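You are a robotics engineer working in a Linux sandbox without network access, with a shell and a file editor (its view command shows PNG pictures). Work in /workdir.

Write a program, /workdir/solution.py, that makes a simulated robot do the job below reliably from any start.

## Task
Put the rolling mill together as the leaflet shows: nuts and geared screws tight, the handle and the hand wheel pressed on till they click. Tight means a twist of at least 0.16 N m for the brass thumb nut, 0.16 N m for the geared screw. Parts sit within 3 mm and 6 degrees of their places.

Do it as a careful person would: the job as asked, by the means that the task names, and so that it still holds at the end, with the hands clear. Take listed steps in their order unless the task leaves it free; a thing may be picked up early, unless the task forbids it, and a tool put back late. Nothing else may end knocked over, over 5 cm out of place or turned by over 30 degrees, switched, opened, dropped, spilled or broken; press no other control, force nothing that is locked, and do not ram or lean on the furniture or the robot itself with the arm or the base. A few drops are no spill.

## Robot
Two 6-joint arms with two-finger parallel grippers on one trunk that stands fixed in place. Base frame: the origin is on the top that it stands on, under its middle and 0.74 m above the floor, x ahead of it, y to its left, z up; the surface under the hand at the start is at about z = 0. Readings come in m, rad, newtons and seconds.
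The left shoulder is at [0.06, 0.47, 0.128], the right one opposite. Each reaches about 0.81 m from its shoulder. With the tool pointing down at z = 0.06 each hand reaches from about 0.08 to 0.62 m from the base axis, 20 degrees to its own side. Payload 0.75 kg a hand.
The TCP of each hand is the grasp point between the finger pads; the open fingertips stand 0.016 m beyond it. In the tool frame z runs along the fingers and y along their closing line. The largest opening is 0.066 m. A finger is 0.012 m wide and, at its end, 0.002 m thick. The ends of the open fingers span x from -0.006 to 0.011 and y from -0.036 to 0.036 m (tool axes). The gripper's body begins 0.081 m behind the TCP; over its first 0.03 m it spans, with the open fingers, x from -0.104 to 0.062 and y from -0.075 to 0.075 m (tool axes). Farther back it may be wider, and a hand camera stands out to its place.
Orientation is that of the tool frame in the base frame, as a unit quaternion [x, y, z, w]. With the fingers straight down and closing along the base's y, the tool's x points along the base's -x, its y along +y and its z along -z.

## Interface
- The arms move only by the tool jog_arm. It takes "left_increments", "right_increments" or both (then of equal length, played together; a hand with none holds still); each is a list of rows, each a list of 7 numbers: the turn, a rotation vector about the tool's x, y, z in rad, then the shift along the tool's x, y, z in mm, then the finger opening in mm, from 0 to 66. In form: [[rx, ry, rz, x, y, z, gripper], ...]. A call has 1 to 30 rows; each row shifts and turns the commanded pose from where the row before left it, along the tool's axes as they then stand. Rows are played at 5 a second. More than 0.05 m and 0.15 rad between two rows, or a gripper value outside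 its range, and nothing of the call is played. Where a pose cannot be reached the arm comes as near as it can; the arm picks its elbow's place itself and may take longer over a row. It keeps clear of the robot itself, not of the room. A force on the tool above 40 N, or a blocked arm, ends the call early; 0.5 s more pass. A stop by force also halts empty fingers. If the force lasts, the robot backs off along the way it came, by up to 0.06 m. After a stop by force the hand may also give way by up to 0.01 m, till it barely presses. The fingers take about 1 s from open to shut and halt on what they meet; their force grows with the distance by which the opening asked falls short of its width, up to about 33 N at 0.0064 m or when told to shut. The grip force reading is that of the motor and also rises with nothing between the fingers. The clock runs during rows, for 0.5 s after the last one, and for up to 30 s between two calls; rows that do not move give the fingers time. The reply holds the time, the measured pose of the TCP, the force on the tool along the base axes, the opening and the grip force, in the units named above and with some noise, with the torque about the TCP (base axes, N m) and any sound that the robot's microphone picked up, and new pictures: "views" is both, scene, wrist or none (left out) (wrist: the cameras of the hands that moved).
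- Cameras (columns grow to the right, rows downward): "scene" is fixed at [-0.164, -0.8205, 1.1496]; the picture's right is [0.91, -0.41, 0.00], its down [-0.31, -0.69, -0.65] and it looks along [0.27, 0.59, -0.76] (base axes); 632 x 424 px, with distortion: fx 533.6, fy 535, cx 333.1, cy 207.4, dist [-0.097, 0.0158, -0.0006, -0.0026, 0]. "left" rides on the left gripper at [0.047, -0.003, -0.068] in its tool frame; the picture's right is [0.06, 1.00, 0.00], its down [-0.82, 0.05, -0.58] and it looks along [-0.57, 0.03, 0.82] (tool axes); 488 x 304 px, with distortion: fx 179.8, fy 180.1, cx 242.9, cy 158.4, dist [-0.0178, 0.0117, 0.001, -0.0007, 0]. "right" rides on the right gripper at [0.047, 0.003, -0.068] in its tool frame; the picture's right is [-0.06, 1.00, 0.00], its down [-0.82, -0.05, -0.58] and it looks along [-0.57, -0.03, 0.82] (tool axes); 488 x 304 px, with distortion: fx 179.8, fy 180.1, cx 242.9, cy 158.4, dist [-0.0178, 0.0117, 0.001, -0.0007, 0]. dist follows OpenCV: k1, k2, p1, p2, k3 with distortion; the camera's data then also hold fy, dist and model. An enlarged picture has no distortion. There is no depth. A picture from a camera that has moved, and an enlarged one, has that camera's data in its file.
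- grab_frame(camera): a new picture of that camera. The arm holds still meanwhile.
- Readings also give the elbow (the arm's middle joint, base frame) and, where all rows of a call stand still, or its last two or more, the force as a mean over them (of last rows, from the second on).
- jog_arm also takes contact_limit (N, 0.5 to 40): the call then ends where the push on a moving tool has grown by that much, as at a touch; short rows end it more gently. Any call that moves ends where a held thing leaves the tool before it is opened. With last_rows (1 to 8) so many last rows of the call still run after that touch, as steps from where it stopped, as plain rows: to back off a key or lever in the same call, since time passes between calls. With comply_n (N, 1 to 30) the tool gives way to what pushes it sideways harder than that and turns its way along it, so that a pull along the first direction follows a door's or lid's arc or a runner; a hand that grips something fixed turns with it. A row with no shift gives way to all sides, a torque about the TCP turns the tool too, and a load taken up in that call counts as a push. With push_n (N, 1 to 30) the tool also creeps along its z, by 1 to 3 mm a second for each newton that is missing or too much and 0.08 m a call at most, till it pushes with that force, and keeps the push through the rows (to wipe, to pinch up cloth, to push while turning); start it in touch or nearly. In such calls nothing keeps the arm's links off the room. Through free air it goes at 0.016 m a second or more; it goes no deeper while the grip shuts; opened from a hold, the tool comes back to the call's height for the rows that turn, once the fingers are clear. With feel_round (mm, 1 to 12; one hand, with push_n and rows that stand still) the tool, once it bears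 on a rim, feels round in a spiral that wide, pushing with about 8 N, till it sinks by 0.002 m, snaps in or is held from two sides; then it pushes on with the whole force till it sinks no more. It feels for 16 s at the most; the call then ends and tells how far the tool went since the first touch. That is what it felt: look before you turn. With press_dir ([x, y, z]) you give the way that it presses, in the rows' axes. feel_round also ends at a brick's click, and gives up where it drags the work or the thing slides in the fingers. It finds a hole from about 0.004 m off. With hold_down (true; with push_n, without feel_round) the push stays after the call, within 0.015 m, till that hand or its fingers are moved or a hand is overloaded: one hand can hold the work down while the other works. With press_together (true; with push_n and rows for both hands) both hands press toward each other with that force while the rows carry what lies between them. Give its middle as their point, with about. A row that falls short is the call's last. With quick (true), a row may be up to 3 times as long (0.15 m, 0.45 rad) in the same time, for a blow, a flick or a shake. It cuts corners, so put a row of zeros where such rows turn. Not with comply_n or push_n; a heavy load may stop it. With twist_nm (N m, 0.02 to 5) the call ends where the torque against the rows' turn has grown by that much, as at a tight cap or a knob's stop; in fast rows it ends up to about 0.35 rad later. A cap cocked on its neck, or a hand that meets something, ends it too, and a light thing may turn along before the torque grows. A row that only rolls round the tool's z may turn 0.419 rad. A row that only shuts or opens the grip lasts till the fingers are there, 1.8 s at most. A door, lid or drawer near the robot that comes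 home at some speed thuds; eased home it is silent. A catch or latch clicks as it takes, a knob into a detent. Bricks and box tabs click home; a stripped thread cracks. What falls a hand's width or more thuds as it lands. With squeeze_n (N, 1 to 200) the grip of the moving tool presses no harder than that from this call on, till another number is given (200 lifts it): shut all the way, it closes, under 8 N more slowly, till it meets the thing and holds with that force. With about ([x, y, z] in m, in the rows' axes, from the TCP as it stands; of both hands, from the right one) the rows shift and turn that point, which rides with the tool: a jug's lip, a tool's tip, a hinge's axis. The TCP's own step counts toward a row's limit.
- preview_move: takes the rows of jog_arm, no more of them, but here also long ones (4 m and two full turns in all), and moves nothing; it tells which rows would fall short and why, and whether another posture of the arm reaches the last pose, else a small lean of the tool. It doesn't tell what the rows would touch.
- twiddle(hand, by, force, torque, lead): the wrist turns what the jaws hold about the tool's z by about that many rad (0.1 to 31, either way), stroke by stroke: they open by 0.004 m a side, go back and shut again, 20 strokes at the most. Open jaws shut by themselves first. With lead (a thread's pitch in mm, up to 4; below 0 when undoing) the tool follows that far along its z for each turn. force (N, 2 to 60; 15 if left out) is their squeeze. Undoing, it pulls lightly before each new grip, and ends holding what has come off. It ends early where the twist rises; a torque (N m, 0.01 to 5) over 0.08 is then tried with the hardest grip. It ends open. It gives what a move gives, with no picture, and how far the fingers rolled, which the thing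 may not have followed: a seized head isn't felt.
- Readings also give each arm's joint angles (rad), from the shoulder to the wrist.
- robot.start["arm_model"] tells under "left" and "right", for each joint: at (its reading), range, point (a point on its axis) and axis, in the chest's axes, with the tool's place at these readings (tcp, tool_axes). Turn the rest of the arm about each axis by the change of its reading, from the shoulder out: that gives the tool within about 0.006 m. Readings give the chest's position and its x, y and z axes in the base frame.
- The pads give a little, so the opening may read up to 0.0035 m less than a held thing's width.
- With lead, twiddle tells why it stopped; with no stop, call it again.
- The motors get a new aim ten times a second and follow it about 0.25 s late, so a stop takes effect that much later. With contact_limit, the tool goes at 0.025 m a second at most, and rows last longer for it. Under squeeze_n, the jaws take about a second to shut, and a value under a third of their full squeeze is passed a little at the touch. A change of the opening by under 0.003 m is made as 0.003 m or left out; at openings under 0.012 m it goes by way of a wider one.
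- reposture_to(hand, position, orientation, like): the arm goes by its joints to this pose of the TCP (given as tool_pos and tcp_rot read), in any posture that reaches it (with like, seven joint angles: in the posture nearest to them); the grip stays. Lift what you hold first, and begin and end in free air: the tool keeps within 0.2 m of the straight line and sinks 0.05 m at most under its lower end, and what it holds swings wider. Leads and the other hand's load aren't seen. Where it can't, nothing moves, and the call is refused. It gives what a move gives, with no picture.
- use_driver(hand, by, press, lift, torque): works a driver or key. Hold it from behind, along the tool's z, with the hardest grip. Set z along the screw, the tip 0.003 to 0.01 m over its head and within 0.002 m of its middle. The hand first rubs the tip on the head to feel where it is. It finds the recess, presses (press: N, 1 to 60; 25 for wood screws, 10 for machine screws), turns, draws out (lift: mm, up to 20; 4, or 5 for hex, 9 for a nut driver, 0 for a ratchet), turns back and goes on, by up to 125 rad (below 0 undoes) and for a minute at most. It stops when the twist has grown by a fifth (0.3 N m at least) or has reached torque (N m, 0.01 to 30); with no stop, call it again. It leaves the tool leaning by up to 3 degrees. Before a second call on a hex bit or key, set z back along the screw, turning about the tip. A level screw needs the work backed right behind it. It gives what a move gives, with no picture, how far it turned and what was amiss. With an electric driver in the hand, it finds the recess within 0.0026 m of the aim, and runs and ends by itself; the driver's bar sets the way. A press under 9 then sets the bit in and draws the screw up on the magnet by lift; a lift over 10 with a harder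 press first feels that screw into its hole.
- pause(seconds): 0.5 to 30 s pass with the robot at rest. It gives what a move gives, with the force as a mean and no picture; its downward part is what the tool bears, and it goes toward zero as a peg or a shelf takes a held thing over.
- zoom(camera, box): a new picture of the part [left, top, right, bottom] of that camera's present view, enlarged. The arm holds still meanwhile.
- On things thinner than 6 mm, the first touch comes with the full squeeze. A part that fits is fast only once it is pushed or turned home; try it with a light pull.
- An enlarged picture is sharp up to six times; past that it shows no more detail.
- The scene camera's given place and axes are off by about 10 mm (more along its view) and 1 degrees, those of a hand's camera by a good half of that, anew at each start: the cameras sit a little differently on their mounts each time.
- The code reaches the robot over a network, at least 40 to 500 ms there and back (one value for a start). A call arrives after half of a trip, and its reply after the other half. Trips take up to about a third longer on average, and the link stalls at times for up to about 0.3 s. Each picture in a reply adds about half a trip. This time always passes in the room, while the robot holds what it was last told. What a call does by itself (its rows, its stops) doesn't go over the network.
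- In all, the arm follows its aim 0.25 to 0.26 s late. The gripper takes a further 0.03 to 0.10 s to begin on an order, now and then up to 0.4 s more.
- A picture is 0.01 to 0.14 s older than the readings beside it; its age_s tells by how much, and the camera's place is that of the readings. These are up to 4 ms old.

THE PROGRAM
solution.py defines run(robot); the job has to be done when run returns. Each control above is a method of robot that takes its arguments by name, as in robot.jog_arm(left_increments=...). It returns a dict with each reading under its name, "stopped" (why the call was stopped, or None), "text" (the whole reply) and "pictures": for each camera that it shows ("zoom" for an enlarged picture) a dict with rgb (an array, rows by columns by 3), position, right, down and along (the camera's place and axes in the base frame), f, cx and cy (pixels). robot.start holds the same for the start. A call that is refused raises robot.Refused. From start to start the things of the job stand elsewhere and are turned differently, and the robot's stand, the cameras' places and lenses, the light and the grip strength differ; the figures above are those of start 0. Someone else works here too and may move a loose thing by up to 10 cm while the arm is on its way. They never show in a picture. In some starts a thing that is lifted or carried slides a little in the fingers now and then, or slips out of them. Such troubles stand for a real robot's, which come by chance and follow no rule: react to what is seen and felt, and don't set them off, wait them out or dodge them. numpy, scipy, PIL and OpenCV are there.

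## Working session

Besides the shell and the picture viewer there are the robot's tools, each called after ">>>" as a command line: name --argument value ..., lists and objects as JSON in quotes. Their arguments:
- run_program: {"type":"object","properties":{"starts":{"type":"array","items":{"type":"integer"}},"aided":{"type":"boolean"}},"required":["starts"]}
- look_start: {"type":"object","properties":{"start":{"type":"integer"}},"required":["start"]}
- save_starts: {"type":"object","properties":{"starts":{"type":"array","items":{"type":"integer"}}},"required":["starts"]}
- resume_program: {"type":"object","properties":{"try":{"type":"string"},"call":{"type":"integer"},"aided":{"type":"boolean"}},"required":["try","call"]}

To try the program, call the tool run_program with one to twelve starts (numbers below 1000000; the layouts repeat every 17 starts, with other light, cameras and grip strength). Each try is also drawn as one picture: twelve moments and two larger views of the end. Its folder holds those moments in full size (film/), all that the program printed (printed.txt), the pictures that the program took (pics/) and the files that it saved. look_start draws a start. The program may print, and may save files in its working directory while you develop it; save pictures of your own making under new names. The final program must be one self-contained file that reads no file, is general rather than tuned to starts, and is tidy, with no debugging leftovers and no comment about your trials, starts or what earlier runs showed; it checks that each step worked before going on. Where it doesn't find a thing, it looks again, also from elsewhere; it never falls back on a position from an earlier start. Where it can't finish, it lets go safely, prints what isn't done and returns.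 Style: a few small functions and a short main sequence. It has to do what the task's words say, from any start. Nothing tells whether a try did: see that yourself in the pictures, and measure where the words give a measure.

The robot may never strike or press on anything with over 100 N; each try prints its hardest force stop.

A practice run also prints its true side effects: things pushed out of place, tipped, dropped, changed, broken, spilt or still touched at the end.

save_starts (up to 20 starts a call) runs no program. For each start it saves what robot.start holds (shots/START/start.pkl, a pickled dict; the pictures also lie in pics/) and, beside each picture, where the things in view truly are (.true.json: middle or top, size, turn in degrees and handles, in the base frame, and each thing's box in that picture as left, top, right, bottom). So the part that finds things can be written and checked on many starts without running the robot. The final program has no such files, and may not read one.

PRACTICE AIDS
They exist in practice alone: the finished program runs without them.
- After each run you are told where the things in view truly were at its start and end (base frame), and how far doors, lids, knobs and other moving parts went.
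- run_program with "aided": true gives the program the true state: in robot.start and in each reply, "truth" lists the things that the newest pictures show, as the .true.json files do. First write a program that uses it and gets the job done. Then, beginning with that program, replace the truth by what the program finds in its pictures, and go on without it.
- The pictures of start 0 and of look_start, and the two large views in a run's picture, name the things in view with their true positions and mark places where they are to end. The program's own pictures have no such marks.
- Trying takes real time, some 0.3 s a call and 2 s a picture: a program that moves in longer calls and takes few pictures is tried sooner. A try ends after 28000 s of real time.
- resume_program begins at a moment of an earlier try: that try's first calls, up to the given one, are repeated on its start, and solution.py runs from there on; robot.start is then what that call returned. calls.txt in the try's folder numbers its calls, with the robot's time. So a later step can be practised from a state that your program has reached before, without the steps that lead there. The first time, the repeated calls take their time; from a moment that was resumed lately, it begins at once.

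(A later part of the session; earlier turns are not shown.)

```bash
cd /workdir/dev; cat calib.py survey.py sight.py grasp.py
```

```text
# ---------------------------------------------------------------- calibration on the fingers and on the mill's frame

def spread(mm, degrees):
    """The covariance of a step; each argument is one number or three."""
    return np.diag(np.r_[np.broadcast_to(mm, 3), np.radians(np.broadcast_to(degrees, 3))] ** 2.0)


def carry(covariance, T):
    """The covariance of a step that is given in other axes, which stand at T in the present ones."""
    A = np.zeros((6, 6))
    A[:3, :3] = A[3:, 3:] = T[:3, :3]
    A[:3, 3:] = np.cross(T[:3, 3], T[:3, :3], axis=0)
    return A @ covariance @ A.T


class Calibration:
    """A Kalman filter over both arms' errors and the frame's place (x, y, heading)."""

    def __init__(self, arms):
        self.arms, self.state = arms, np.zeros(27)
        arm = np.r_[np.radians([1.5, 0.8, 0.8, 3, 2, 3.5]), 5, 5, 9, np.radians([0.6, 0.6, 0.6])]
        self.covariance = np.diag(np.r_[arm, arm, 100, 100, 1] ** 2)

    def block(self, arm):
        return slice(0, 12) if arm.side == 1 else slice(12, 24)

    @property
    def frame(self):
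        return shift(*self.state[24:26]) @ spin(Z, np.degrees(self.state[26]))

    def begin(self, frame):
        self.state[24:] = *frame[:2, 3], np.arctan2(frame[1, 0], frame[0, 0])

    def predict(self, arm, state, on_frame):
        """How the camera would see the frame, or else the hand."""
        errors = state[self.block(arm)]
        seen = inv(MOUNTS[arm.side] @ nudge(errors[6:]))
        if on_frame:
            seen = seen @ inv(forward(arm.q + errors[:6], arm.side)[0]) @ shift(*state[24:26]) @ spin(Z, np.degrees(state[26]))
        return seen

    def slope(self, arm, state, on_frame):
        back = inv(self.predict(arm, state, on_frame))
        D = np.array([back @ self.predict(arm, state + 1e-5 * e, on_frame) for e in np.eye(27)])
        return np.c_[D[:, :3, 3], D[:, 2, 1], D[:, 0, 2], D[:, 1, 0]].T / 1e-5

    def expect(self, arm, on_frame):
        """The pose in which the camera should see it, and the covariance of that."""
        seen, H = self.predict(arm, self.state, on_frame), self.slope(arm, self.state, on_frame)
        return seen, H @ self.covariance @ H.T + self.noise(seen, on_frame)

    def noise(self, seen, on_frame):
        return carry(spread(0.5, 0.12) if on_frame else spread(0.1, 0.03), inv(seen))

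    def learn(self, arm, seen, info, on_frame):
        noise = np.linalg.inv(2 * info + 1e-6 * np.eye(6)) + self.noise(seen, on_frame)
        state = self.state
        for _ in range(3):
            H = self.slope(arm, state, on_frame)
            gain = self.covariance @ H.T @ np.linalg.inv(H @ self.covariance @ H.T + noise)
            state = self.state + gain @ (step_of(inv(self.predict(arm, state, on_frame)) @ seen) + H @ (state - self.state))
        self.state, self.covariance = state, self.covariance - gain @ H @ self.covariance
        for each in self.arms:
            each.errors = state[self.block(each)]


def match(view, shape, poses, reach, others=(), scale=None):
    """Slide the shape over the picture from each of the poses; (score, pose) for each, the best first."""
    found = []
    for seen in poses:
        points, tangents = view.edges(shape, seen, others, most=80)
        if len(points) >= 12:
            scale = scale or max(1, int(np.ptp(view.project(apply(seen, points)), axis=0).max() / 55))
            found.append(view.slide(points, tangents, seen, reach, scale))
    return sorted(found, key=lambda each: -each[0])


def calibrate_camera(calibration, arm):
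    """Find where the camera sits from pictures of the fingers at two openings."""
    for opening in (OPEN, 30.0):
        arm.grip(opening, rest=2)
        view, fingers = arm.zoom([124, 76, 364, 226]), finger_shape(arm.width)
        fingers.solids = []
        seen, covariance = calibration.expect(arm, False)
        poses = [shift(z=z) @ seen for z in range(-24, 25, 3)] if opening == OPEN else [seen]
        fits = [view.fit(fingers, start, covariance, reaches=(12, 8, 4, 2.5), prior=seen)
                for _, start in match(view, fingers, poses, 90 if opening == OPEN else 6, scale=3)[:4]]
        seen, info, share = max(fits, key=lambda fit: fit[2])
        if share > 0.5:
            calibration.learn(arm, seen, info, False)
    arm.opening = OPEN


def look_poses(arm, point, distance, headings=range(-180, 180, 15), slopes=(0, 15, 30, 45), row=75):
    """Reachable tool poses from which the point shows above the fingers, the view leaning by one of the slopes."""
    ray = arm.mount[:3, :3] @ unit([0, (row - 158) / 180, 1])
    hand = spin(Y, np.degrees(np.arctan2(-ray[0], ray[2]))) @ pose(-arm.mount[:3, 3] - distance * ray)
    poses = np.array([pose(point) @ spin(Z, heading) @ spin(Y, -slope) @ DOWN @ hand for slope in slopes for heading in headings])
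    return poses[arm.reaches(poses)]


# ---------------------------------------------------------------- finding things in pictures from above

class Survey:
    """The edges of several pictures, laid over each other at any height above the table. Rows run along x."""
    CORNER, CELL, SIZE = np.array([-60.0, -640.0]), 2.0, (400, 660)

    def __init__(self, views, hiding):
        self.layers, self.levels = [], {}
        for view in views:
            ground = apply(inv(view.camera), self.grid(2))
            pixels = view.project(ground).astype(np.float32)
            flat = View(dict(rgb=cv2.remap(view.rgb, pixels, None, cv2.INTER_LINEAR, borderMode=cv2.BORDER_REFLECT), f=1, cx=0, cy=0))
            coarse = apply(inv(view.camera), self.grid(0.25))
            free = view.shows(coarse)
            for shape, seen in view.blockers(hiding):
                free[free] = ~shape.hides(apply(inv(seen), coarse[free]), inv(seen)[:3, 3])
            free = cv2.resize(cv2.erode(free.astype(np.float32), np.ones((3, 3))), self.SIZE[::-1])
            maps = np.dstack([*flat.edge_maps(2, floor=40.0), np.ones(self.SIZE)]) * free[..., None]
            self.layers.append((view.camera[:3, 3], np.split((255 * maps).astype(np.uint8), 3, axis=2)))

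    def grid(self, fine=1):
        """Points of the table top, `fine` of them to a cell."""
        x, y = (self.CORNER[k] + (np.arange(int(self.SIZE[k] * fine)) + 0.5) * self.CELL / fine for k in (0, 1))
        return np.dstack(np.broadcast_arrays(x[:, None], y[None, :], 0.0))

    def level(self, z):
        if z not in self.levels:
            total = np.zeros((*self.SIZE, 9), np.uint16)
            for eye, maps in self.layers:
                k, (row, column) = 1 - z / eye[2], (eye[:2] - self.CORNER) / self.CELL - 0.5
                M = np.array([[k, 0, column * (1 - k)], [0, k, row * (1 - k)]])
                total += np.dstack([cv2.warpAffine(np.ascontiguousarray(part), M, self.SIZE[::-1]) for part in maps])
            count = total[..., 8:] / np.float32(255)
            self.levels[z] = np.ascontiguousarray(np.moveaxis(((total[..., :8] + 4) / (count + 0.15)).astype(np.uint8), 2, 0))
        return self.levels[z]

    def score(self, points, tangents):
        """For each cell, how well these edges are met when they are shifted there."""
        total, (n, m) = np.zeros(self.SIZE, np.uint16), self.SIZE
        ways = np.round(np.arctan2(tangents[:, 1], -tangents[:, 0]) * 8 / np.pi).astype(int) % 8
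        for (i, j, z), way in zip(np.round(points / [self.CELL, self.CELL, 4]).astype(int), ways):
            total[max(0, -i):n - max(0, i), max(0, -j):m - max(0, j)] += \
                self.level(4 * z)[way, max(0, i):n - max(0, -i), max(0, j):m - max(0, -j)]
        return total / np.float32(255 * len(points))

    def propose(self, kind, rest, count, free, headings, raised=None, most=60):
        """The likeliest poses of a kind in one rest, over the free cells; `raised` marks those on a board."""
        shape, eye = kind.rough, 5000 * rest[2, :3]
        points, tangents = shape.outline(eye)
        keep = np.flatnonzero(~shape.hides(points, eye) & (shape.depth(points + 2.5 * rest[2, :3]) < -0.4) &
                              (np.abs(tangents @ rest[2, :3]) < 0.6) & (apply(rest, points)[:, 2] < 120))
        keep = keep[np.linspace(0, len(keep) - 1, min(most, len(keep))).astype(int)]
        best, which, poses = np.zeros(self.SIZE, np.float32), np.zeros(self.SIZE, np.uint16), []
        for heading, z in itertools.product(headings, (0,) if raised is None else (0, BOARD)):
            poses.append(shift(z=z) @ spin(Z, heading) @ rest)
            score = self.score(apply(poses[-1], points[keep]), tangents[keep] @ poses[-1][:3, :3].T)
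            better = (score > best) if raised is None else (score > best) & (raised == (z > 0))
            np.copyto(best, score, where=better)
            np.copyto(which, len(poses) - 1, where=better)
        best *= free
        apart = 13 if kind in PARTS else 101
        peaks = np.argwhere((best == cv2.dilate(best, np.ones((apart, apart)))) & (best > 0.15))
        peaks = peaks[np.argsort(-best[tuple(peaks.T)])[:count]]
        return [shift(*self.CORNER + (np.array([i, j]) + 0.5) * self.CELL) @ poses[which[i, j]] for i, j in peaks]


def lying(kind, T, mm, degrees):
    """The covariance, in the thing's axes, of a pose that is this unsure along and about the table's axes."""
    return carry(spread(mm, degrees), inv(T) @ pose(apply(T, kind.shape.ball[0])))


def weigh(kind, T, covariance, views, hiding, most=3):
    """Fit a thing to the views that show it best. It keeps the share of its edges that were met, and the evidence."""
    thing, shown = Thing(kind, T), []
    for view in views:
        seen = inv(view.camera) @ T
        if view.shows(apply(seen, kind.shape.skin[::4])).mean() > 0.2:
            others = view.blockers(hiding)
            shown.append((len(view.edges(kind.look, seen, others, 5000)[0]) * kind.look.pitch + 1, view, seen, others))
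    shown = sorted(shown, key=lambda each: -each[0])[:most]
    if any(view.has_colour(kind, seen, others) for _, view, seen, others in shown):
        stiff, pull, shares = np.linalg.inv(covariance), np.zeros(6), []
        for _, view, seen, others in shown:
            got, info, share = view.fit(kind.look, seen, covariance, others, reaches=(6, 3.5, 2.5))
            weight = share ** 2 * np.linalg.inv(np.linalg.inv(info + 1e-6 * np.eye(6)) + lying(kind, T, 1.0, 0.4))
            stiff, pull = stiff + weight, pull + weight @ step_of(inv(seen) @ got)
            shares.append(share)
        thing.pose = T @ nudge(np.linalg.solve(stiff, pull))
        thing.share = np.average(shares, weights=[each[0] ** 2 for each in shown])
        thing.evidence = (thing.share - 0.35) * np.sqrt(shown[0][0])
    return thing


def on_board(boards, points):
    return np.any([(np.abs(apply(inv(board.pose), points)[..., :2]) < 135).all(-1) for board in boards], axis=0)


def settled(kind, T, boards):
    """(pose, covariance) for the ways in which a thing may rest about there: flat, or leaning on a board's edge."""
    middle = apply(T, kind.shape.ball[0])
    flat = shift(z=BOARD * on_board(boards, middle) - apply(T, kind.shape.points)[:, 2].min()) @ T
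    ways = [(flat, lying(kind, flat, (3, 3, 0.8), (1, 1, 6)))]
    for board in boards:
        local = apply(inv(board.pose), middle)
        axis = int(abs(local[1]) > abs(local[0]))
        if -4 < abs(local[axis]) - 135 < 0.8 * kind.shape.ball[1] and abs(local[1 - axis]) < 150:
            along = np.cross(Z, board.pose[:3, axis] * np.sign(local[axis]))
            for lean in (12, 20, 28):
                T = pose(middle) @ spin(along, lean) @ pose(-middle) @ flat
                T = shift(z=-apply(T, kind.shape.points)[:, 2].min()) @ T
                ways.append((T, lying(kind, T, (3, 3, 1.5), (4, 4, 6))))
    return [(T @ spin(Z, phase), covariance) for T, covariance in ways for phase in kind.phases]


def clash(part, other):
    """Whether a part would take up the same room as another thing."""
    T, shape = inv(other.pose) @ part.pose, part.kind.shape
    return other.kind.shape.depth(apply(T, 0.7 * shape.skin + 0.3 * shape.ball[0])).max() > 0.5 or other.kind.shape.gap(shape, T) < -4


def find_fixtures(views, frame):
    """The two boards, the leaflet, and the y of the wall's foot."""
    survey, found = Survey(views, [frame]), []
    x, y, _ = np.moveaxis(survey.grid(), 2, 0)
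    for kind, free, turn in ((ROLLER_BOARD, abs(y) < 520, 180), (PARTS_BOARD, abs(y) < 520, 180), (LEAFLET, (x > 450) & (abs(y) < 250), 21)):
        poses = survey.propose(kind, kind.rests[0], 4, free, np.arange(-turn, turn, 1.5), most=200)
        found.append(max((weigh(kind, T, lying(kind, T, (3, 3, 0.5), (0.3, 0.3, 1.5)), views, [frame], 5) for T in poses),
                         key=lambda thing: thing.evidence))
    line = (survey.level(0)[0] * (y > 560))[(x[:, 0] > 200) & (x[:, 0] < 640)].mean(0) / 255
    return found, y[0, line.argmax()] if line.max() > 0.15 else NEAREST_WALL


def find_parts(views, wanted, known, boards):
    """Find as many of the wanted parts (a list of kinds) as show among the known things."""
    tall = [thing for thing in known if thing.kind in (FRAME, LEAFLET, GUARD, ROBOT, WALL)]
    survey, wanted, found = Survey(views, tall), list(wanted), []
    raised, free = on_board(boards, survey.grid()), np.ones(survey.SIZE, np.uint8)

    def take(candidates, solid):
        for thing in sorted(candidates, key=lambda each: -each.evidence):
            if thing.share > 0.42 and thing.kind in wanted and not any(clash(thing, other) for other in solid + found):
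                wanted.remove(thing.kind)
                found.append(thing)

    take([weigh(kind, board.pose @ place, lying(kind, board.pose @ place, (2, 2, 1), 2), views, tall) for board in boards
          for holder, kind, place in HOLDERS if holder is board.kind and kind in wanted], [t for t in known if t not in boards])
    for family in ([BRIDGE], [GUARD], [PLAIN, GROOVED], [SHORT, TALL, GEAR], [BLACK, SCREW, HANDLE, WHEEL], [TABLE], [NUT], [WASHER]):
        for thing in known + found:
            if thing.kind in PARTS:
                cells = (apply(thing.pose, thing.kind.shape.skin)[:, :2] - survey.CORNER) / survey.CELL
                cv2.fillConvexPoly(free, cv2.convexHull(cells[:, ::-1].astype(np.int32)), 0)
        candidates = []
        for kind in (kind for kind in family if kind in wanted):
            for usual, rest in zip([1, 0, 0, 0], kind.rests):
                poses = (T for T in survey.propose(kind, rest, 30, free, kind.headings(rest, 10), raised)
                         if any(view.has_colour(kind, inv(view.camera) @ T, view.blockers(tall)) for view in views))
                for T in itertools.islice(poses, 5 if usual else 3):
                    for twin in (SHORT, TALL) if kind in (SHORT, TALL) and usual else (kind,):
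                        for way in settled(twin, T, boards):
                            candidates.append(weigh(twin, *way, views, tall))
                            candidates[-1].evidence *= 1 if usual else 0.75
        take(candidates, known)
    return found


# ---------------------------------------------------------------- close looks

def refine(view, kind, start, prior, covariance, others, reaches):
    """Fit a part. Its edges are chamfered, so its size in the picture tells its distance only roughly."""
    middle, radius = kind.look.ball
    ray = np.r_[(middle - inv(prior)[:3, 3]) * 0.3 / radius, 0, 0, 0]
    covariance = covariance + np.outer(ray, ray)
    got, info, share = view.fit(kind.look, start, covariance, others, reaches, prior)
    return got @ nudge(-ray * (ray @ np.linalg.solve(covariance, step_of(inv(prior) @ got)))), info, share


def track(view, kind, seen, covariance, others, reach):
    """Fit a thing that should show at about `seen`, give or take `reach` mm: (pose, information, share of edges met)."""
    pixels = view.f * reach / np.linalg.norm(apply(seen, kind.look.ball[0]))
    poses = [seen @ spin(Z, phase) for phase in kind.phases]
    starts = poses + [start for _, start in match(view, kind.look, poses, min(pixels, 120), others)[:2]]
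    got, info, share = max((refine(view, kind, start, unspun(kind, start, seen, True), covariance, others, (10, 6, 4, 2.5))
                            for start in starts), key=lambda fit: fit[2])
    return unspun(kind, got, seen), info, share


def unspun(kind, T, like, back=False):
    """A round thing's pose T, turned about its axis to match another pose; with `back`, that one turned to match T."""
    R = inv(T) @ like
    turn = 0 if kind.turn else np.degrees(np.arctan2(R[1, 0] - R[0, 1], R[0, 0] + R[1, 1]))
    return like @ spin(Z, -turn) if back else T @ spin(Z, turn)


def recognise(view, kinds, believed, hiding, boards, reach=22.0):
    """The best account of what lies where a thing is believed to be, over these kinds and all their rests."""
    camera, others, middle = view.camera, view.blockers(hiding), believed.middle
    seen, _, share = track(view, believed.kind, inv(camera) @ believed.pose, lying(believed.kind, believed.pose, (4, 4, 0.8), 3), others, 10)
    things = [appraised(view, believed.kind, seen, share, others, 1.1)] * bool(view.has_colour(believed.kind, seen, others))
    for kind in kinds:
        for usual, rest in zip([1, 0, 0, 0], kind.rests):
            ways = [settled(kind, shift(*middle[:2]) @ spin(Z, heading) @ rest, boards)[0][0] for heading in kind.headings(rest, 12)]
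            pixels = view.f * reach / np.linalg.norm(middle - camera[:3, 3])
            for _, seen in match(view, kind.rough, [inv(camera) @ T for T in ways], pixels, others)[:3 if usual else 2]:
                wanted, ray = apply(ways[0], kind.shape.ball[0]), apply(camera @ seen, kind.shape.ball[0]) - camera[:3, 3]
                T = shift(*camera[:3, 3] + ray * (wanted[2] - camera[2, 3]) / ray[2] - wanted) @ nearest(ways, camera @ seen)
                for T, covariance in settled(kind, T, boards):
                    if view.has_colour(kind, inv(camera) @ T, others):
                        seen, _, share = refine(view, kind, *[inv(camera) @ T] * 2, covariance + lying(kind, T, (1, 1, 0.5), (1, 1, 4)), others, (14, 9, 6, 4, 2.5))
                        things.append(appraised(view, kind, seen, share, others, 1 if usual else 0.85))
    return max(things, key=lambda thing: thing.evidence, default=None)


def nearest(poses, T):
    return min(poses, key=lambda each: angle_between(each, T))


def appraised(view, kind, seen, share, others, favour):
    thing = Thing(kind, view.camera @ seen)
    thing.share, thing.evidence = share, favour * (share - 0.3) * (len(view.edges(kind.look, seen, others, 5000)[0]) * kind.look.pitch) ** 0.35
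    return thing


# ---------------------------------------------------------------- ways to hold a part

# where the fingers pinch: the point, the closing line, the width there and how far the fingertips go past the point
PINCHES = {
    SHORT: [((0, 0, 12), X, 29.2, 3), ((11.5, 0, 11), Y, 44, 4)],
    TALL: [((0, 0, 24), X, 29.2, 3), ((11.5, 0, 17.5), Y, 44, 4)],
    BLACK: [((0, 0, 14.5), X, 29.2, 3), ((11.5, 0, 9), Y, 44, 4)],
    PLAIN: [((0, 0, -6), X, 32, 6)],
    GROOVED: [((0, 0, -8), X, 32, 6)],
    TABLE: [((0, 0, 60), X, 53.6, 3), ((0, 9, 60), X, 53.6, 3), ((0, 0, 35), Y, 16, 4), ((0, 0, 35), X, 16, 4)],
    GUARD: [((0, 0, 90), Y, 44, 4), ((0, 0, 55), Y, 44, 4)],
    BRIDGE: [((0, 0, 20), X, 16.1, 6), ((0, 0, 20), Y, 16.1, 6)],
    WASHER: [((0, 0, 1), X, 17.6, 2.5), ((0, 0, 1), X, 17.6, -2.5)],
    NUT: [((0, 0, 9.5), X, 21.6, 5)],
    SCREW: [((0, 0, 46.5), X, 46.6, 5.5)],
    GEAR: [((0, 0, 6.5), X, 46.6, 4), ((0, 0, 17.5), X, 17.6, 3.5)],
    HANDLE: [((0, 0, 5.5), X, 17, 4), ((0, 0, 19), Y, 17, 5), ((17, 0, 19), Z, 11.8, 3.5), ((-17, 0, 19), Z, 11.8, 3.5)],
    WHEEL: [((0, 0, 16), X, 55.6, 5)]}
REGRASP, RISKS = 3.0, {SCREW: 15, WASHER: 40, TABLE: 1.5, PLAIN: 15, GROOVED: 15, HANDLE: 3}  # the cost of setting a part down


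class Grasp:
    """`tool` is the tool's pose in the part's axes; `slant` is the angle between the fingers and the part's axis.
    With a grasp that `grazes`, the fingertips go on down to the top on which the part lies."""

    def __init__(self, kind, pinch, rank, degrees, sign):
        point, closing, self.width, bite = pinch
        start = -Z if closing[2] == 0 else Y
        way = spin(closing, degrees)[:3, :3] @ start
        self.kind, self.slant = kind, angle(way, -Z)
        self.tool = pose(point, np.c_[np.cross(sign * closing, way), sign * closing, way]) @ shift(-1.2 if kind in (NUT, SCREW) else -2.5, 0, bite - 16)
        self.grazes = bite < 0
        self.cost = 0.3 * rank + self.grazes * (3 + abs(degrees) / 4) + 0.05 * max(0, -apply(inv(self.tool), kind.shape.ball[0])[0])

    def possible(self):
        return hand_shape(round(self.width + 3)).gap(self.kind.shape, inv(self.tool), 2) > 0.3


@functools.lru_cache(None)
def grasps(kind):
    return [Grasp(kind, pinch, rank, degrees, sign) for rank, pinch in enumerate(PINCHES[kind])
            for degrees in np.arange(-180, 180, 7.5) for sign in ((1, -1) if kind.turn else (1,))]


@functools.lru_cache(None)
def symmetries(kind):
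    turned = [spin(Z, degrees) for degrees in range(0, 360, kind.turn or 10)]
    middle = pose(kind.shape.ball[0] * Z)
    return np.array(turned + [T @ middle @ spin(X, 180) @ inv(middle) for T in turned if kind.flips])


class Place:
    """A pose at which a part is taken or let go. It leaves along `way`, must be reached at all these `heights`
    along it, and may be let go between the two heights of `drop`."""

    def __init__(self, cell, thing, where, way=Z, heights=(0, 35), drop=(0, 0), slant=180):
        self.cell, self.thing, self.way, self.heights, self.drop = cell, thing, way, heights, drop
        self.pose, self.grasps, self.checked = where, grasps(thing.kind), {}
        self.tools = where @ symmetries(thing.kind) @ np.array([grasp.tool for grasp in self.grasps])[:, None]
        able = (self.tools[..., 2, 2] < 0.15) & np.array([grasp.slant <= slant for grasp in self.grasps])[:, None]
        able &= (self.tools[..., 2, :] @ HAND_CORNERS.T).min(-1) > 4
        self.costs = {arm: np.full(able.shape, np.inf) for arm in cell.arms}
        for arm in cell.arms:
            self.costs[arm][able] = np.max([arm.effort(pose(way * h) @ self.tools[able]) for h in heights], axis=0)

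    def option(self, arm, g):
        """The cheapest free way to use a grasp here: (cost, tool pose, opening, height of letting go), or an endless cost."""
        if (arm, g) not in self.checked:
            costs, best = self.costs[arm][g], (np.inf,)
            for s in np.argsort(costs)[:24]:
                if costs[s] < best[0] - 0.3 and self.grasps[g].possible:
                    best = min(best, self.free(self.tools[g, s], self.grasps[g], costs[s]), key=lambda each: each[0])
            self.checked[arm, g] = best
        return self.checked[arm, g]

    def free(self, tool, grasp, cost):
        room = lambda height, opening: self.cell.room(pose(self.way * height) @ tool, opening, skip=self.thing, most=8)
        for play in (16, 8):
            opening = min(grasp.width + play, OPEN)
            for height in np.unique(np.linspace(self.drop[0], self.drop[1], 4)) if room(self.drop[1], opening) > 1.5 else ():
                least = room(height, opening)
                if least > 1.5 and all(room(h, opening) > 2.5 for h in (height + 15, height + 30, self.heights[-1])):
                    return cost + (8 - least) / 6 + (height - self.drop[0]) / 8 + (16 - play) / 16, tool, opening, height
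        return np.inf,

    def best_costs(self, arm):
        """For each grasp what it costs here, as far as that has been checked."""
        return np.array([self.checked.get((arm, g), (cost,))[0] for g, cost in enumerate(self.costs[arm].min(1))])


class Carry:
    """One hand takes a part at one place and lets it go at another; `take` and `put` are options of these places."""

    def __init__(self, source, target, arm, g):
        self.arm, self.grasp, self.g, self.source, self.target = arm, source.grasps[g], g, source, target
        self.put = target.option(arm, g)
        self.take = source.option(arm, g) if self.put[0] < np.inf else self.put
        self.cost = self.take[0] + self.put[0] + self.grasp.cost


def bounds(source, target):
    """For each arm and grasp, what carrying a part between two places costs at least."""
    return np.array([source.best_costs(arm) + target.best_costs(arm) for arm in source.costs]) + [grasp.cost for grasp in source.grasps]


def direct(source, target, limit=np.inf):
    """The cheapest carry from one place to another that costs less than the limit, or None."""
    best, least = None, bounds(source, target)
    for n, g in zip(*np.unravel_index(np.argsort(least, axis=None), least.shape)):
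        if least[n, g] >= limit - 0.3:
            break
        carry = Carry(source, target, source.cell.arms[n], g)
        if carry.cost < limit:
            best, limit = carry, carry.cost
    return best


def free_spots(cell, thing):
    """Places on the bare table with room for a part: some that both arms reach well and some near the part."""
    grid = np.array([(x, y, 5.0) for x in range(110, 490, 15) for y in range(-330, 340, 15)])
    room = np.min([-other.kind.shape.depth(apply(inv(other.pose), grid)) for other in cell.things
                   if other is not thing and other.seat is None], axis=0) - min(np.ptp(thing.kind.shape.bounds, axis=0).max() / 2, 70)
    stretch = np.max([np.linalg.norm((grid - shoulder(side))[:, :2], axis=1) for side in (1, -1)], axis=0)
    spots = []
    for cost in [stretch] * 4 + [np.linalg.norm(grid - thing.middle, axis=1)] * 2:
        k = np.argmin(cost - 2 * np.minimum(room, 50) + 1e4 * (room < 12))
        spots += [grid[k, :2]] * bool(room[k] >= 12)
        room = np.where(np.linalg.norm(grid - grid[k], axis=1) < 40, 0, room)
    return spots


def plan(source, target):
    """The first carry on the cheapest way to the target: straight there, or by way of the table."""
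    cell, thing, kind = source.cell, source.thing, source.thing.kind
    best = direct(source, target)
    limit = (best.cost if best else 60.0) - REGRASP
    if limit > 1:
        stops = [Place(cell, thing, shift(*spot) @ spin(Z, heading) @ rest) for spot in free_spots(cell, thing)
                 for rest in kind.rests for heading in kind.headings(rest, 30)]
        risk = {stop: RISKS.get(kind, 0) if stop.pose[2, 2] > 0.999 else 2 for stop in stops}
        for _ in range(10):
            least = {stop: bounds(source, stop).min() + bounds(stop, target).min() + risk[stop] for stop in stops}
            stop = min(stops, key=least.get, default=None)
            if stop is None or least[stop] > limit - 0.5:
                break
            stops.remove(stop)
            there = direct(source, stop, limit)
            onward = there and direct(stop, target, limit - there.cost - risk[stop])
            if onward:
                best, limit = there, there.cost + onward.cost + risk[stop]
    return best
```

```bash
cd /workdir/dev; cat world.py steps.py start.py
```

```text
# ---------------------------------------------------------------- the work place

class Cell:
    """The arms and what is known of the things. `mill` is the frame together with the parts that are seated in it."""

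    def __init__(self, robot):
        self.arms = [Arm(robot, 'left'), Arm(robot, 'right')]
        self.calibration = Calibration(self.arms)
        self.things, self.boards, self.frame, self.mill = [Thing(ROBOT, np.eye(4)), Thing(WALL, np.eye(4))], [], None, FRAME
        self.place_wall(NEAREST_WALL)

    def place_wall(self, y):
        self.things[1].pose, self.arms[0].rear = shift(y=y), y - shoulder(1)[1] - 60

    def place_mill(self, where):
        self.frame.pose = where
        for thing in self.things:
            if thing.seat is not None:
                thing.pose = where @ thing.seat

    def rebuild_mill(self):
        shape = Shape(2.0).add(FRAME.shape, np.eye(4))
        for thing in self.things:
            if thing.seat is not None:
                shape.add(thing.kind.rough, thing.seat)
        self.mill = Kind('mill', shape, None, 360)

    def loose(self):
        """The things that are neither part of the mill nor in a hand."""
        return [thing for thing in self.things if thing.seat is None and thing.grip is None and thing is not self.frame]

    def missing(self):
        """The kinds of the parts whose places are not known."""
        return [kind for kind in PARTS for _ in range(kind.count - sum(thing.kind is kind for thing in self.things))]

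    def near(self, point, skip=None, reach=60.0):
        """The things that are known to stand where they may hide something at this point."""
        return [thing for thing in self.things if thing is not skip and (thing.seat is not None or thing in (self.frame, *self.boards)) and
                np.linalg.norm(thing.middle - point) < thing.kind.shape.ball[1] + reach]

    def room(self, tool, opening, skip=None, most=25.0, load=None):
        """How far the hand and its load stay from the table, from all things and from where the robot lets no finger go."""
        fingers = apply(tool, [(0, a * (opening / 2 + 10), -40) for a in (-1, 1)])
        for x, y, radius, top in ((0, 0, 88, 130), (60, 470, 141, 170), (60, -470, 141, 170)):
            most = min(most, np.maximum(np.hypot(*(fingers[:, :2] - (x, y)).T) - radius, fingers[:, 2] - top).min())
        for shape, T in [(hand_shape(round(opening)), tool)] + ([(load.kind.shape, tool @ load.grip)] if load else []):
            low, back = (shape.skin @ T[2, :3]).min() + T[2, 3], inv(T)
            most = min(most, low)
            for thing in self.things:
                if thing is not skip and thing.grip is None and thing.middle[2] + thing.kind.shape.ball[1] + most > low:
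                    most = shape.gap(thing.kind.shape, back @ thing.pose, most)
        return most

    def route(self, arm, goal, level):
        """A way to the goal at this height, and by how much it comes too near to anything."""
        stations = [arm.tool] + [arm.eased(shift(z=level - T[2, 3]) @ T) for T in (arm.tool, goal) if T[2, 3] < level - 10] + [goal]
        path = np.vstack([arm.sweep(a, b) for a, b in zip(stations, stations[1:])])
        tools = np.vstack([[arm.tool], forward(path + arm.errors[:6], arm.side)[0]])
        rooms = np.array([self.room(T, arm.width if arm.held else arm.opening, load=arm.held) for T in tools])
        needs = [rooms[k] - 2 + 0.25 * np.linalg.norm(tools[:, :3, 3] - tools[k, :3, 3], axis=1) for k in (0, -1)]
        return path, (np.minimum(np.minimum(*needs), 22) - rooms).max()

    def travel(self, arm, goal):
        """Go to a pose in free air, over whatever stands between, with the other arm out of the way."""
        for other in self.arms:
            if other is not arm and not other.parked:
                self.park(other)
        self.fly(arm, goal)

    def fly(self, arm, goal):
        far, best = np.linalg.norm(goal[:2, 3] - arm.tool[:2, 3]) > 60, (None, np.inf)
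        for level in (130 * far, 180, 220, 260, 300, 350):
            best = min(best, self.route(arm, goal, level), key=lambda each: each[1])
            if best[1] <= 0:
                break
        arm.parked = False
        arm.follow(best[0])

    def park(self, arm):
        self.fly(arm, look_poses(arm, (260, 400 * arm.side, 0), 365, headings=(0,), slopes=(0, -10, 10))[0])
        arm.parked = True

    def view_from_best(self, arm, thing, distance=165):
        """Go to a pose nearby from which much of a thing shows, and its height too."""
        poses = look_poses(arm, thing.middle, distance + thing.kind.shape.ball[1] - 25, range(-180, 180, 20), (25, 35, 45))
        costs = 0.1 * np.abs((arm.joints(poses) - arm.q) * [4, 4, 3, 1, 1, 0.6]).sum(1) + 0.03 * arm.effort(poses)
        best, others = (-np.inf, None), self.near(thing.middle, thing)
        for k in np.argsort(costs)[:30]:
            back = inv(poses[k] @ arm.mount)
            if 1 - costs[k] > best[0] and self.room(poses[k], arm.opening) > 15:
                hiding = [arm.fingers()] + [(other.kind.shape, back @ other.pose) for other in others]
                shown = [len(View.any().edges(thing.kind.rough, back @ thing.pose, each, 100)[0]) for each in (hiding, ())]
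                best = max(best, (shown[0] / max(shown[1], 1) - costs[k], poses[k]), key=lambda each: each[0])
        if best[1] is not None:
            self.travel(arm, best[1])

    def picture(self, arm, things, margin=8.0):
        """An enlarged picture of these things, with a margin in mm."""
        points = np.vstack([apply(inv(arm.mount) @ thing.grip if thing is arm.held else inv(arm.camera) @ thing.pose, thing.kind.shape.skin)
                            for thing in things])
        return arm.zoom_on(points, 3 + 180 * margin / points[:, 2].mean())

    def hand(self, arm):
        """What the hand hides from its camera."""
        return [arm.fingers()] + ([(arm.held.kind.shape, inv(arm.mount) @ arm.held.grip)] if arm.held else [])

    def see_mill(self, arm):
        """Measure where the mill stands as this arm sees it from here, looking wider if need be; whether it was found."""
        flat, back, others = flattened(self.frame.pose), inv(arm.camera), self.hand(arm)
        seen, _, share = track(self.picture(arm, [self.frame], 0), self.mill, back @ flat, spread((2.5, 2.5, 1.5), (0.4, 0.4, 1)), others, 10)
        if share < 0.4:
            view = arm.zoom([0, 0, 488, 304])
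            starts = match(view, self.mill.shape, [back @ flat @ spin(Z, turn) for turn in range(-30, 31, 3)], 120, others, scale=2)
            priors = [back @ flattened(arm.camera @ view.fit(self.mill.shape, start, spread(15, 8), others)[0]) for _, start in starts[:5]]
            seen, _, share = max((view.fit(self.mill.shape, prior, spread((4, 4, 1.5), (0.4, 0.4, 2)), others) for prior in priors),
                                 key=lambda fit: fit[2], default=(None, None, 0))
            say('  wide look', round(share, 2))
            share -= 0.15
        self.frame.share = share
        if share > 0.4:
            self.place_mill(arm.camera @ seen)
        return share > 0.4

    def see_load(self, arm):
        """Measure how the part sits in the fingers, in which it may have slid or swung; whether it was found."""
        thing, back, pinch = arm.held, inv(arm.mount), shift(2.5, 0, 12)
        view = self.picture(arm, [thing], 10)
        covariance = carry(spread((2, 0.5, 2), (2, 6, 2)), inv(thing.grip) @ pinch)
        for swings, least in (((0,), 0.6), ((0, -12, 12, -25, 25, -40, 40), 0.4)):
            seen, _, thing.share = max((track(view, thing.kind, back @ pinch @ spin(Y, swing) @ inv(pinch) @ thing.grip, covariance, [arm.fingers()], 8)
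                                        for swing in swings), key=lambda fit: fit[2] - angle_between(fit[0], back @ thing.grip) / 200)
            if thing.share > least:
                thing.grip = arm.mount @ seen
                return True
        return False

    def see_part(self, arm, thing, guesses, mm=(3, 3, 0.8)):
        """Measure a part that should be within a few `mm` of one of these poses; whether it is there."""
        view = self.picture(arm, [Thing(thing.kind, guess) for guess in guesses], 10)
        others = view.blockers(self.near(thing.middle, thing))
        fits = [track(view, thing.kind, inv(arm.camera) @ guess, lying(thing.kind, guess, mm, 3), others, 3 * mm[0]) for guess in guesses]
        seen, _, thing.share = max(fits, key=lambda fit: fit[2])
        if len(guesses) > 1: say('     guesses', [(round(fit[2], 2), dif(guesses[0], arm.camera @ fit[0])[:3].tolist()) for fit in fits], view.has_colour(thing.kind, seen, others))
        if thing.share > 0.42:
            thing.pose = arm.camera @ seen
        return thing.share > 0.42


def flattened(T):
    """The pose stood flat on the table."""
    return shift(*T[:2, 3]) @ spin(Z, np.degrees(np.arctan2(T[1, 0], T[0, 0])))


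# ---------------------------------------------------------------- the leaflet

class Step:
    """A part and its seat in the frame's axes. It comes in along `way`, meets its first narrow place `entry` mm before
    the seat, may be let go between the two heights of `drop`, and stays at the height `rest` till it is screwed or pressed home."""

    def __init__(self, kind, seat, entry, drop=(0, 0), rest=0.0, way=Z):
        self.kind, self.seat, self.entry, self.drop, self.rest, self.way = kind, seat, entry, drop, rest, way

    def place(self, cell, thing, where=None):
        """The seat as a place; or else the pose on the way there at which the part got stuck."""
        frame = cell.frame.pose
        way, heights = frame[:3, :3] @ self.way, (0, self.entry + 8)
        if where is None:
            return Place(cell, thing, frame @ self.seat, way, heights, self.drop, 30 if self.kind is NUT else 180)
        return Place(cell, thing, where, way, heights)

    def at(self, cell, seat, height):
        return cell.frame.pose @ pose(self.way * height) @ seat


ENDS, LYING = (-1, 1), spin(Y, 90)
STEPS = [*[Step(SHORT, shift(48 * a, 0, 34), 84, (14, 23)) for a in ENDS],
         Step(PLAIN, shift(z=56.5) @ LYING, 17),
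         *[Step(TALL, shift(48 * a, 0, 56), 62, (0, 6)) for a in ENDS],
         Step(GROOVED, shift(z=90.3) @ LYING, 17),
         *[Step(BLACK, shift(48 * a, 0, 91), 27, (5, 8)) for a in ENDS],
         Step(TABLE, shift(0, -42.2, 14), 14),
         Step(GUARD, shift(-75, 0, 14), 13),
         Step(BRIDGE, shift(z=118), 28),
         *[Step(WASHER, shift(48 * a, 26 * a, 128), 18, (3, 9)) for a in ENDS],
         *[Step(NUT, shift(48 * a, 26 * a, 130), 16, (7.5, 7.5), 7.4) for a in ENDS],
         *[Step(SCREW, shift(48 * a, 0, 109), 19, (10.5, 10.5), 10.3) for a in ENDS],
         Step(GEAR, shift(z=150), 10),
         Step(HANDLE, shift(z=169), 11, (2.5, 6), 2.4),
         Step(WHEEL, shift(69, 0, 56.5) @ LYING, 19.5, (1.5, 1.5), way=X)]


# ---------------------------------------------------------------- getting to know the place

WIDE = [108, 0, 380, 169]


def look_at(cell, arm, point, distance, headings=(0,), slopes=(0, 5, 10, -10, 15, 20, 25, 30, 35, 40)):
    """A wide picture of the table round a point, from the first of these directions that is free; or None."""
    for T in look_poses(arm, point, distance, headings, slopes):
        if cell.room(T, OPEN) > 15:
            arm.opening = OPEN
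            cell.travel(arm, T)
            return arm.zoom(WIDE)
    return None


def blue_spot(view):
    """The point of the table at which the picture's largest blue patch lies, or None."""
    colour = np.log(cv2.GaussianBlur(view.rgb.astype(np.float32), (0, 0), 1.5) + 8)
    blue = colour[..., 2] - colour[..., 0]
    mask = cv2.morphologyEx((blue > np.median(blue) + 0.45).astype(np.uint8), cv2.MORPH_CLOSE, np.ones((5, 5)))
    count, _, stats, middles = cv2.connectedComponentsWithStats(mask)
    if count < 2:
        return None
    ray = view.camera[:3, :3] @ np.r_[(middles[1 + stats[1:, 4].argmax()] - view.centre) / view.f, 1]
    return view.camera[:3, 3] + ray * (30 - view.camera[2, 3]) / ray[2]


def find_frame(cell):
    """Look for the blue frame between the arms; gives the arm that found it."""
    for point, arm in itertools.product(((300, 20, 50), (300, 150, 50), (300, -110, 50), (180, 20, 50)), cell.arms):
        view = look_at(cell, arm, point, 340, (0, -30 * arm.side, -60 * arm.side), (10, 20, 30, 40))
        spot = view and blue_spot(view)
        if spot is not None:
            poses = [inv(view.camera) @ shift(*spot[:2]) @ spin(Z, heading) for heading in range(0, 360, 4)]
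            fits = [view.fit(FRAME.shape, seen, spread(10, 3), [arm.fingers()])
                    for _, seen in match(view, FRAME.shape, poses, 30, [arm.fingers()], scale=2)[:10]]
            seen, info, share = max(fits, key=lambda fit: fit[2], default=(None, None, 0))
            say('find', spot.round(), share)
            if share > 0.45:
                cell.calibration.begin(view.camera @ seen)
                cell.calibration.learn(arm, seen, info, True)
                return arm
    raise Mishap('the frame is not to be found')


def frame_look(cell, arm):
    """Learn from a picture of the bare frame; gives how much better its keys show as believed than turned round."""
    seen, covariance = cell.calibration.expect(arm, True)
    view, others = arm.zoom_on(apply(seen, FRAME.shape.skin), 12), [arm.fingers()]
    roll = min(12, 3 * np.degrees(np.sqrt(covariance[5, 5])))
    poses = [spin(unit(apply(seen, FRAME.shape.ball[0])), turn) @ seen for turn in np.linspace(-roll, roll, 1 + 2 * int(roll / 1.5))]
    got, info, share = max((view.fit(FRAME.shape, start, covariance, others, (12, 8, 4, 2.5), seen)
                            for _, start in match(view, FRAME.shape, poses, view.f * 0.16, others)[:3]),
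                           key=lambda fit: fit[2], default=(None, None, 0))
    if share < 0.4:
        say('frame look failed', share)
        return 0.0
    cell.calibration.learn(arm, got, info, True)
    keys = [view.fit(keys_shape(), T, spread(0.3, 0.1), others + [(FRAME.shape, T)], (2.5,))[2] for T in (got, got @ spin(Z, 180))]
    say(arm.name, 'frame', round(share, 2), dif(got, seen), np.round(keys, 2))
    return keys[0] - keys[1]


def calibrate_joints(cell, arm):
    """Look at the frame from postures that differ as much as they can."""
    done, vote = [arm.q], 0.0
    for _ in range(5):
        poses = [T for T in look_poses(arm, apply(cell.calibration.frame, (0, 0, 60)), 270, slopes=(10, 25, 40), row=85)
                 if abs(arm.joints(T)[5]) < 2.2 and cell.room(T, OPEN) > 10]
        unlike = np.min([np.linalg.norm((arm.joints(np.array(poses)) - q) * [2, 1, 1, 1, 1.5, 0.6], axis=1) for q in done], axis=0)
        cell.travel(arm, poses[unlike.argmax()])
        done.append(arm.q)
        vote += frame_look(cell, arm)
    if vote < 0:
        cell.calibration.state[26] += np.pi


def overview(cell, turn=0):
    """Pictures from above of all the table that the arms reach; each turn takes them from other places."""
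    dx, dy, heading = ((0, 0, 0), (45, 55, 25), (-30, -50, -25))[turn % 3]
    views = [look_at(cell, arm, (x + dx, y + dy, 0), 365, (heading * arm.side, 0, -30 * arm.side))
             for arm, columns in zip(cell.arms, ((150, 400), (-120, -370))) for y, way in zip(columns, (-1, 1))
             for x in (140, 320, 500)[::way]]
    return [view for view in views if view]


def start_up(cell):
    """Calibrate both arms and find all things."""
    unseen = Thing(UNSEEN, np.eye(4))
    cell.things.append(unseen)
    for arm in cell.arms:
        cell.park(arm)
        calibrate_camera(cell.calibration, arm)
    first = find_frame(cell)
    for arm in sorted(cell.arms, key=lambda each: each is not first):
        calibrate_joints(cell, arm)
    cell.frame = Thing(FRAME, cell.calibration.frame)
    views = overview(cell)
    fixtures, wall = find_fixtures(views, cell.frame)
    cell.place_wall(wall)
    say('wall', wall)
    cell.things.remove(unseen)
    cell.things, cell.boards = cell.things + [cell.frame] + fixtures, fixtures[:2]
    cell.things += find_parts(views, cell.missing(), cell.things, cell.boards)
    say('world', [(t.kind.name, t.middle.round().tolist(), round(t.share, 2)) for t in cell.things], 'missing', [k.name for k in cell.missing()])


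def search(cell, kind, point):
    """Look for a part of this kind: near the point where one was lost, then all over the table."""
    for turn in range(4):
        if point is not None and turn < 2:
            arm = cell.arms[int(point[1] < 0)]
            views = [look_at(cell, arm, (*point[:2], 0), 290, np.array([0, -30, 30, -60, 60]) + heading * arm.side, slopes)
                     for heading, slopes in (((0, (0, 10, 20, 30, 40)), (-70, (20, 30, 40))), ((60, (15, 25, 35)), (-120, (15, 25, 35))))[turn]]
        else:
            views = overview(cell, turn + 2)
        found = find_parts([view for view in views if view], [each for each in cell.missing() if each is kind or turn > 1], cell.things, cell.boards)
        say('search', turn, [(t.kind.name, t.middle.round().tolist(), round(t.share, 2), round(angle(t.pose[:3, 2], Z))) for t in found])
        cell.things += found
        if any(thing.kind is kind for thing in found):
            return
```

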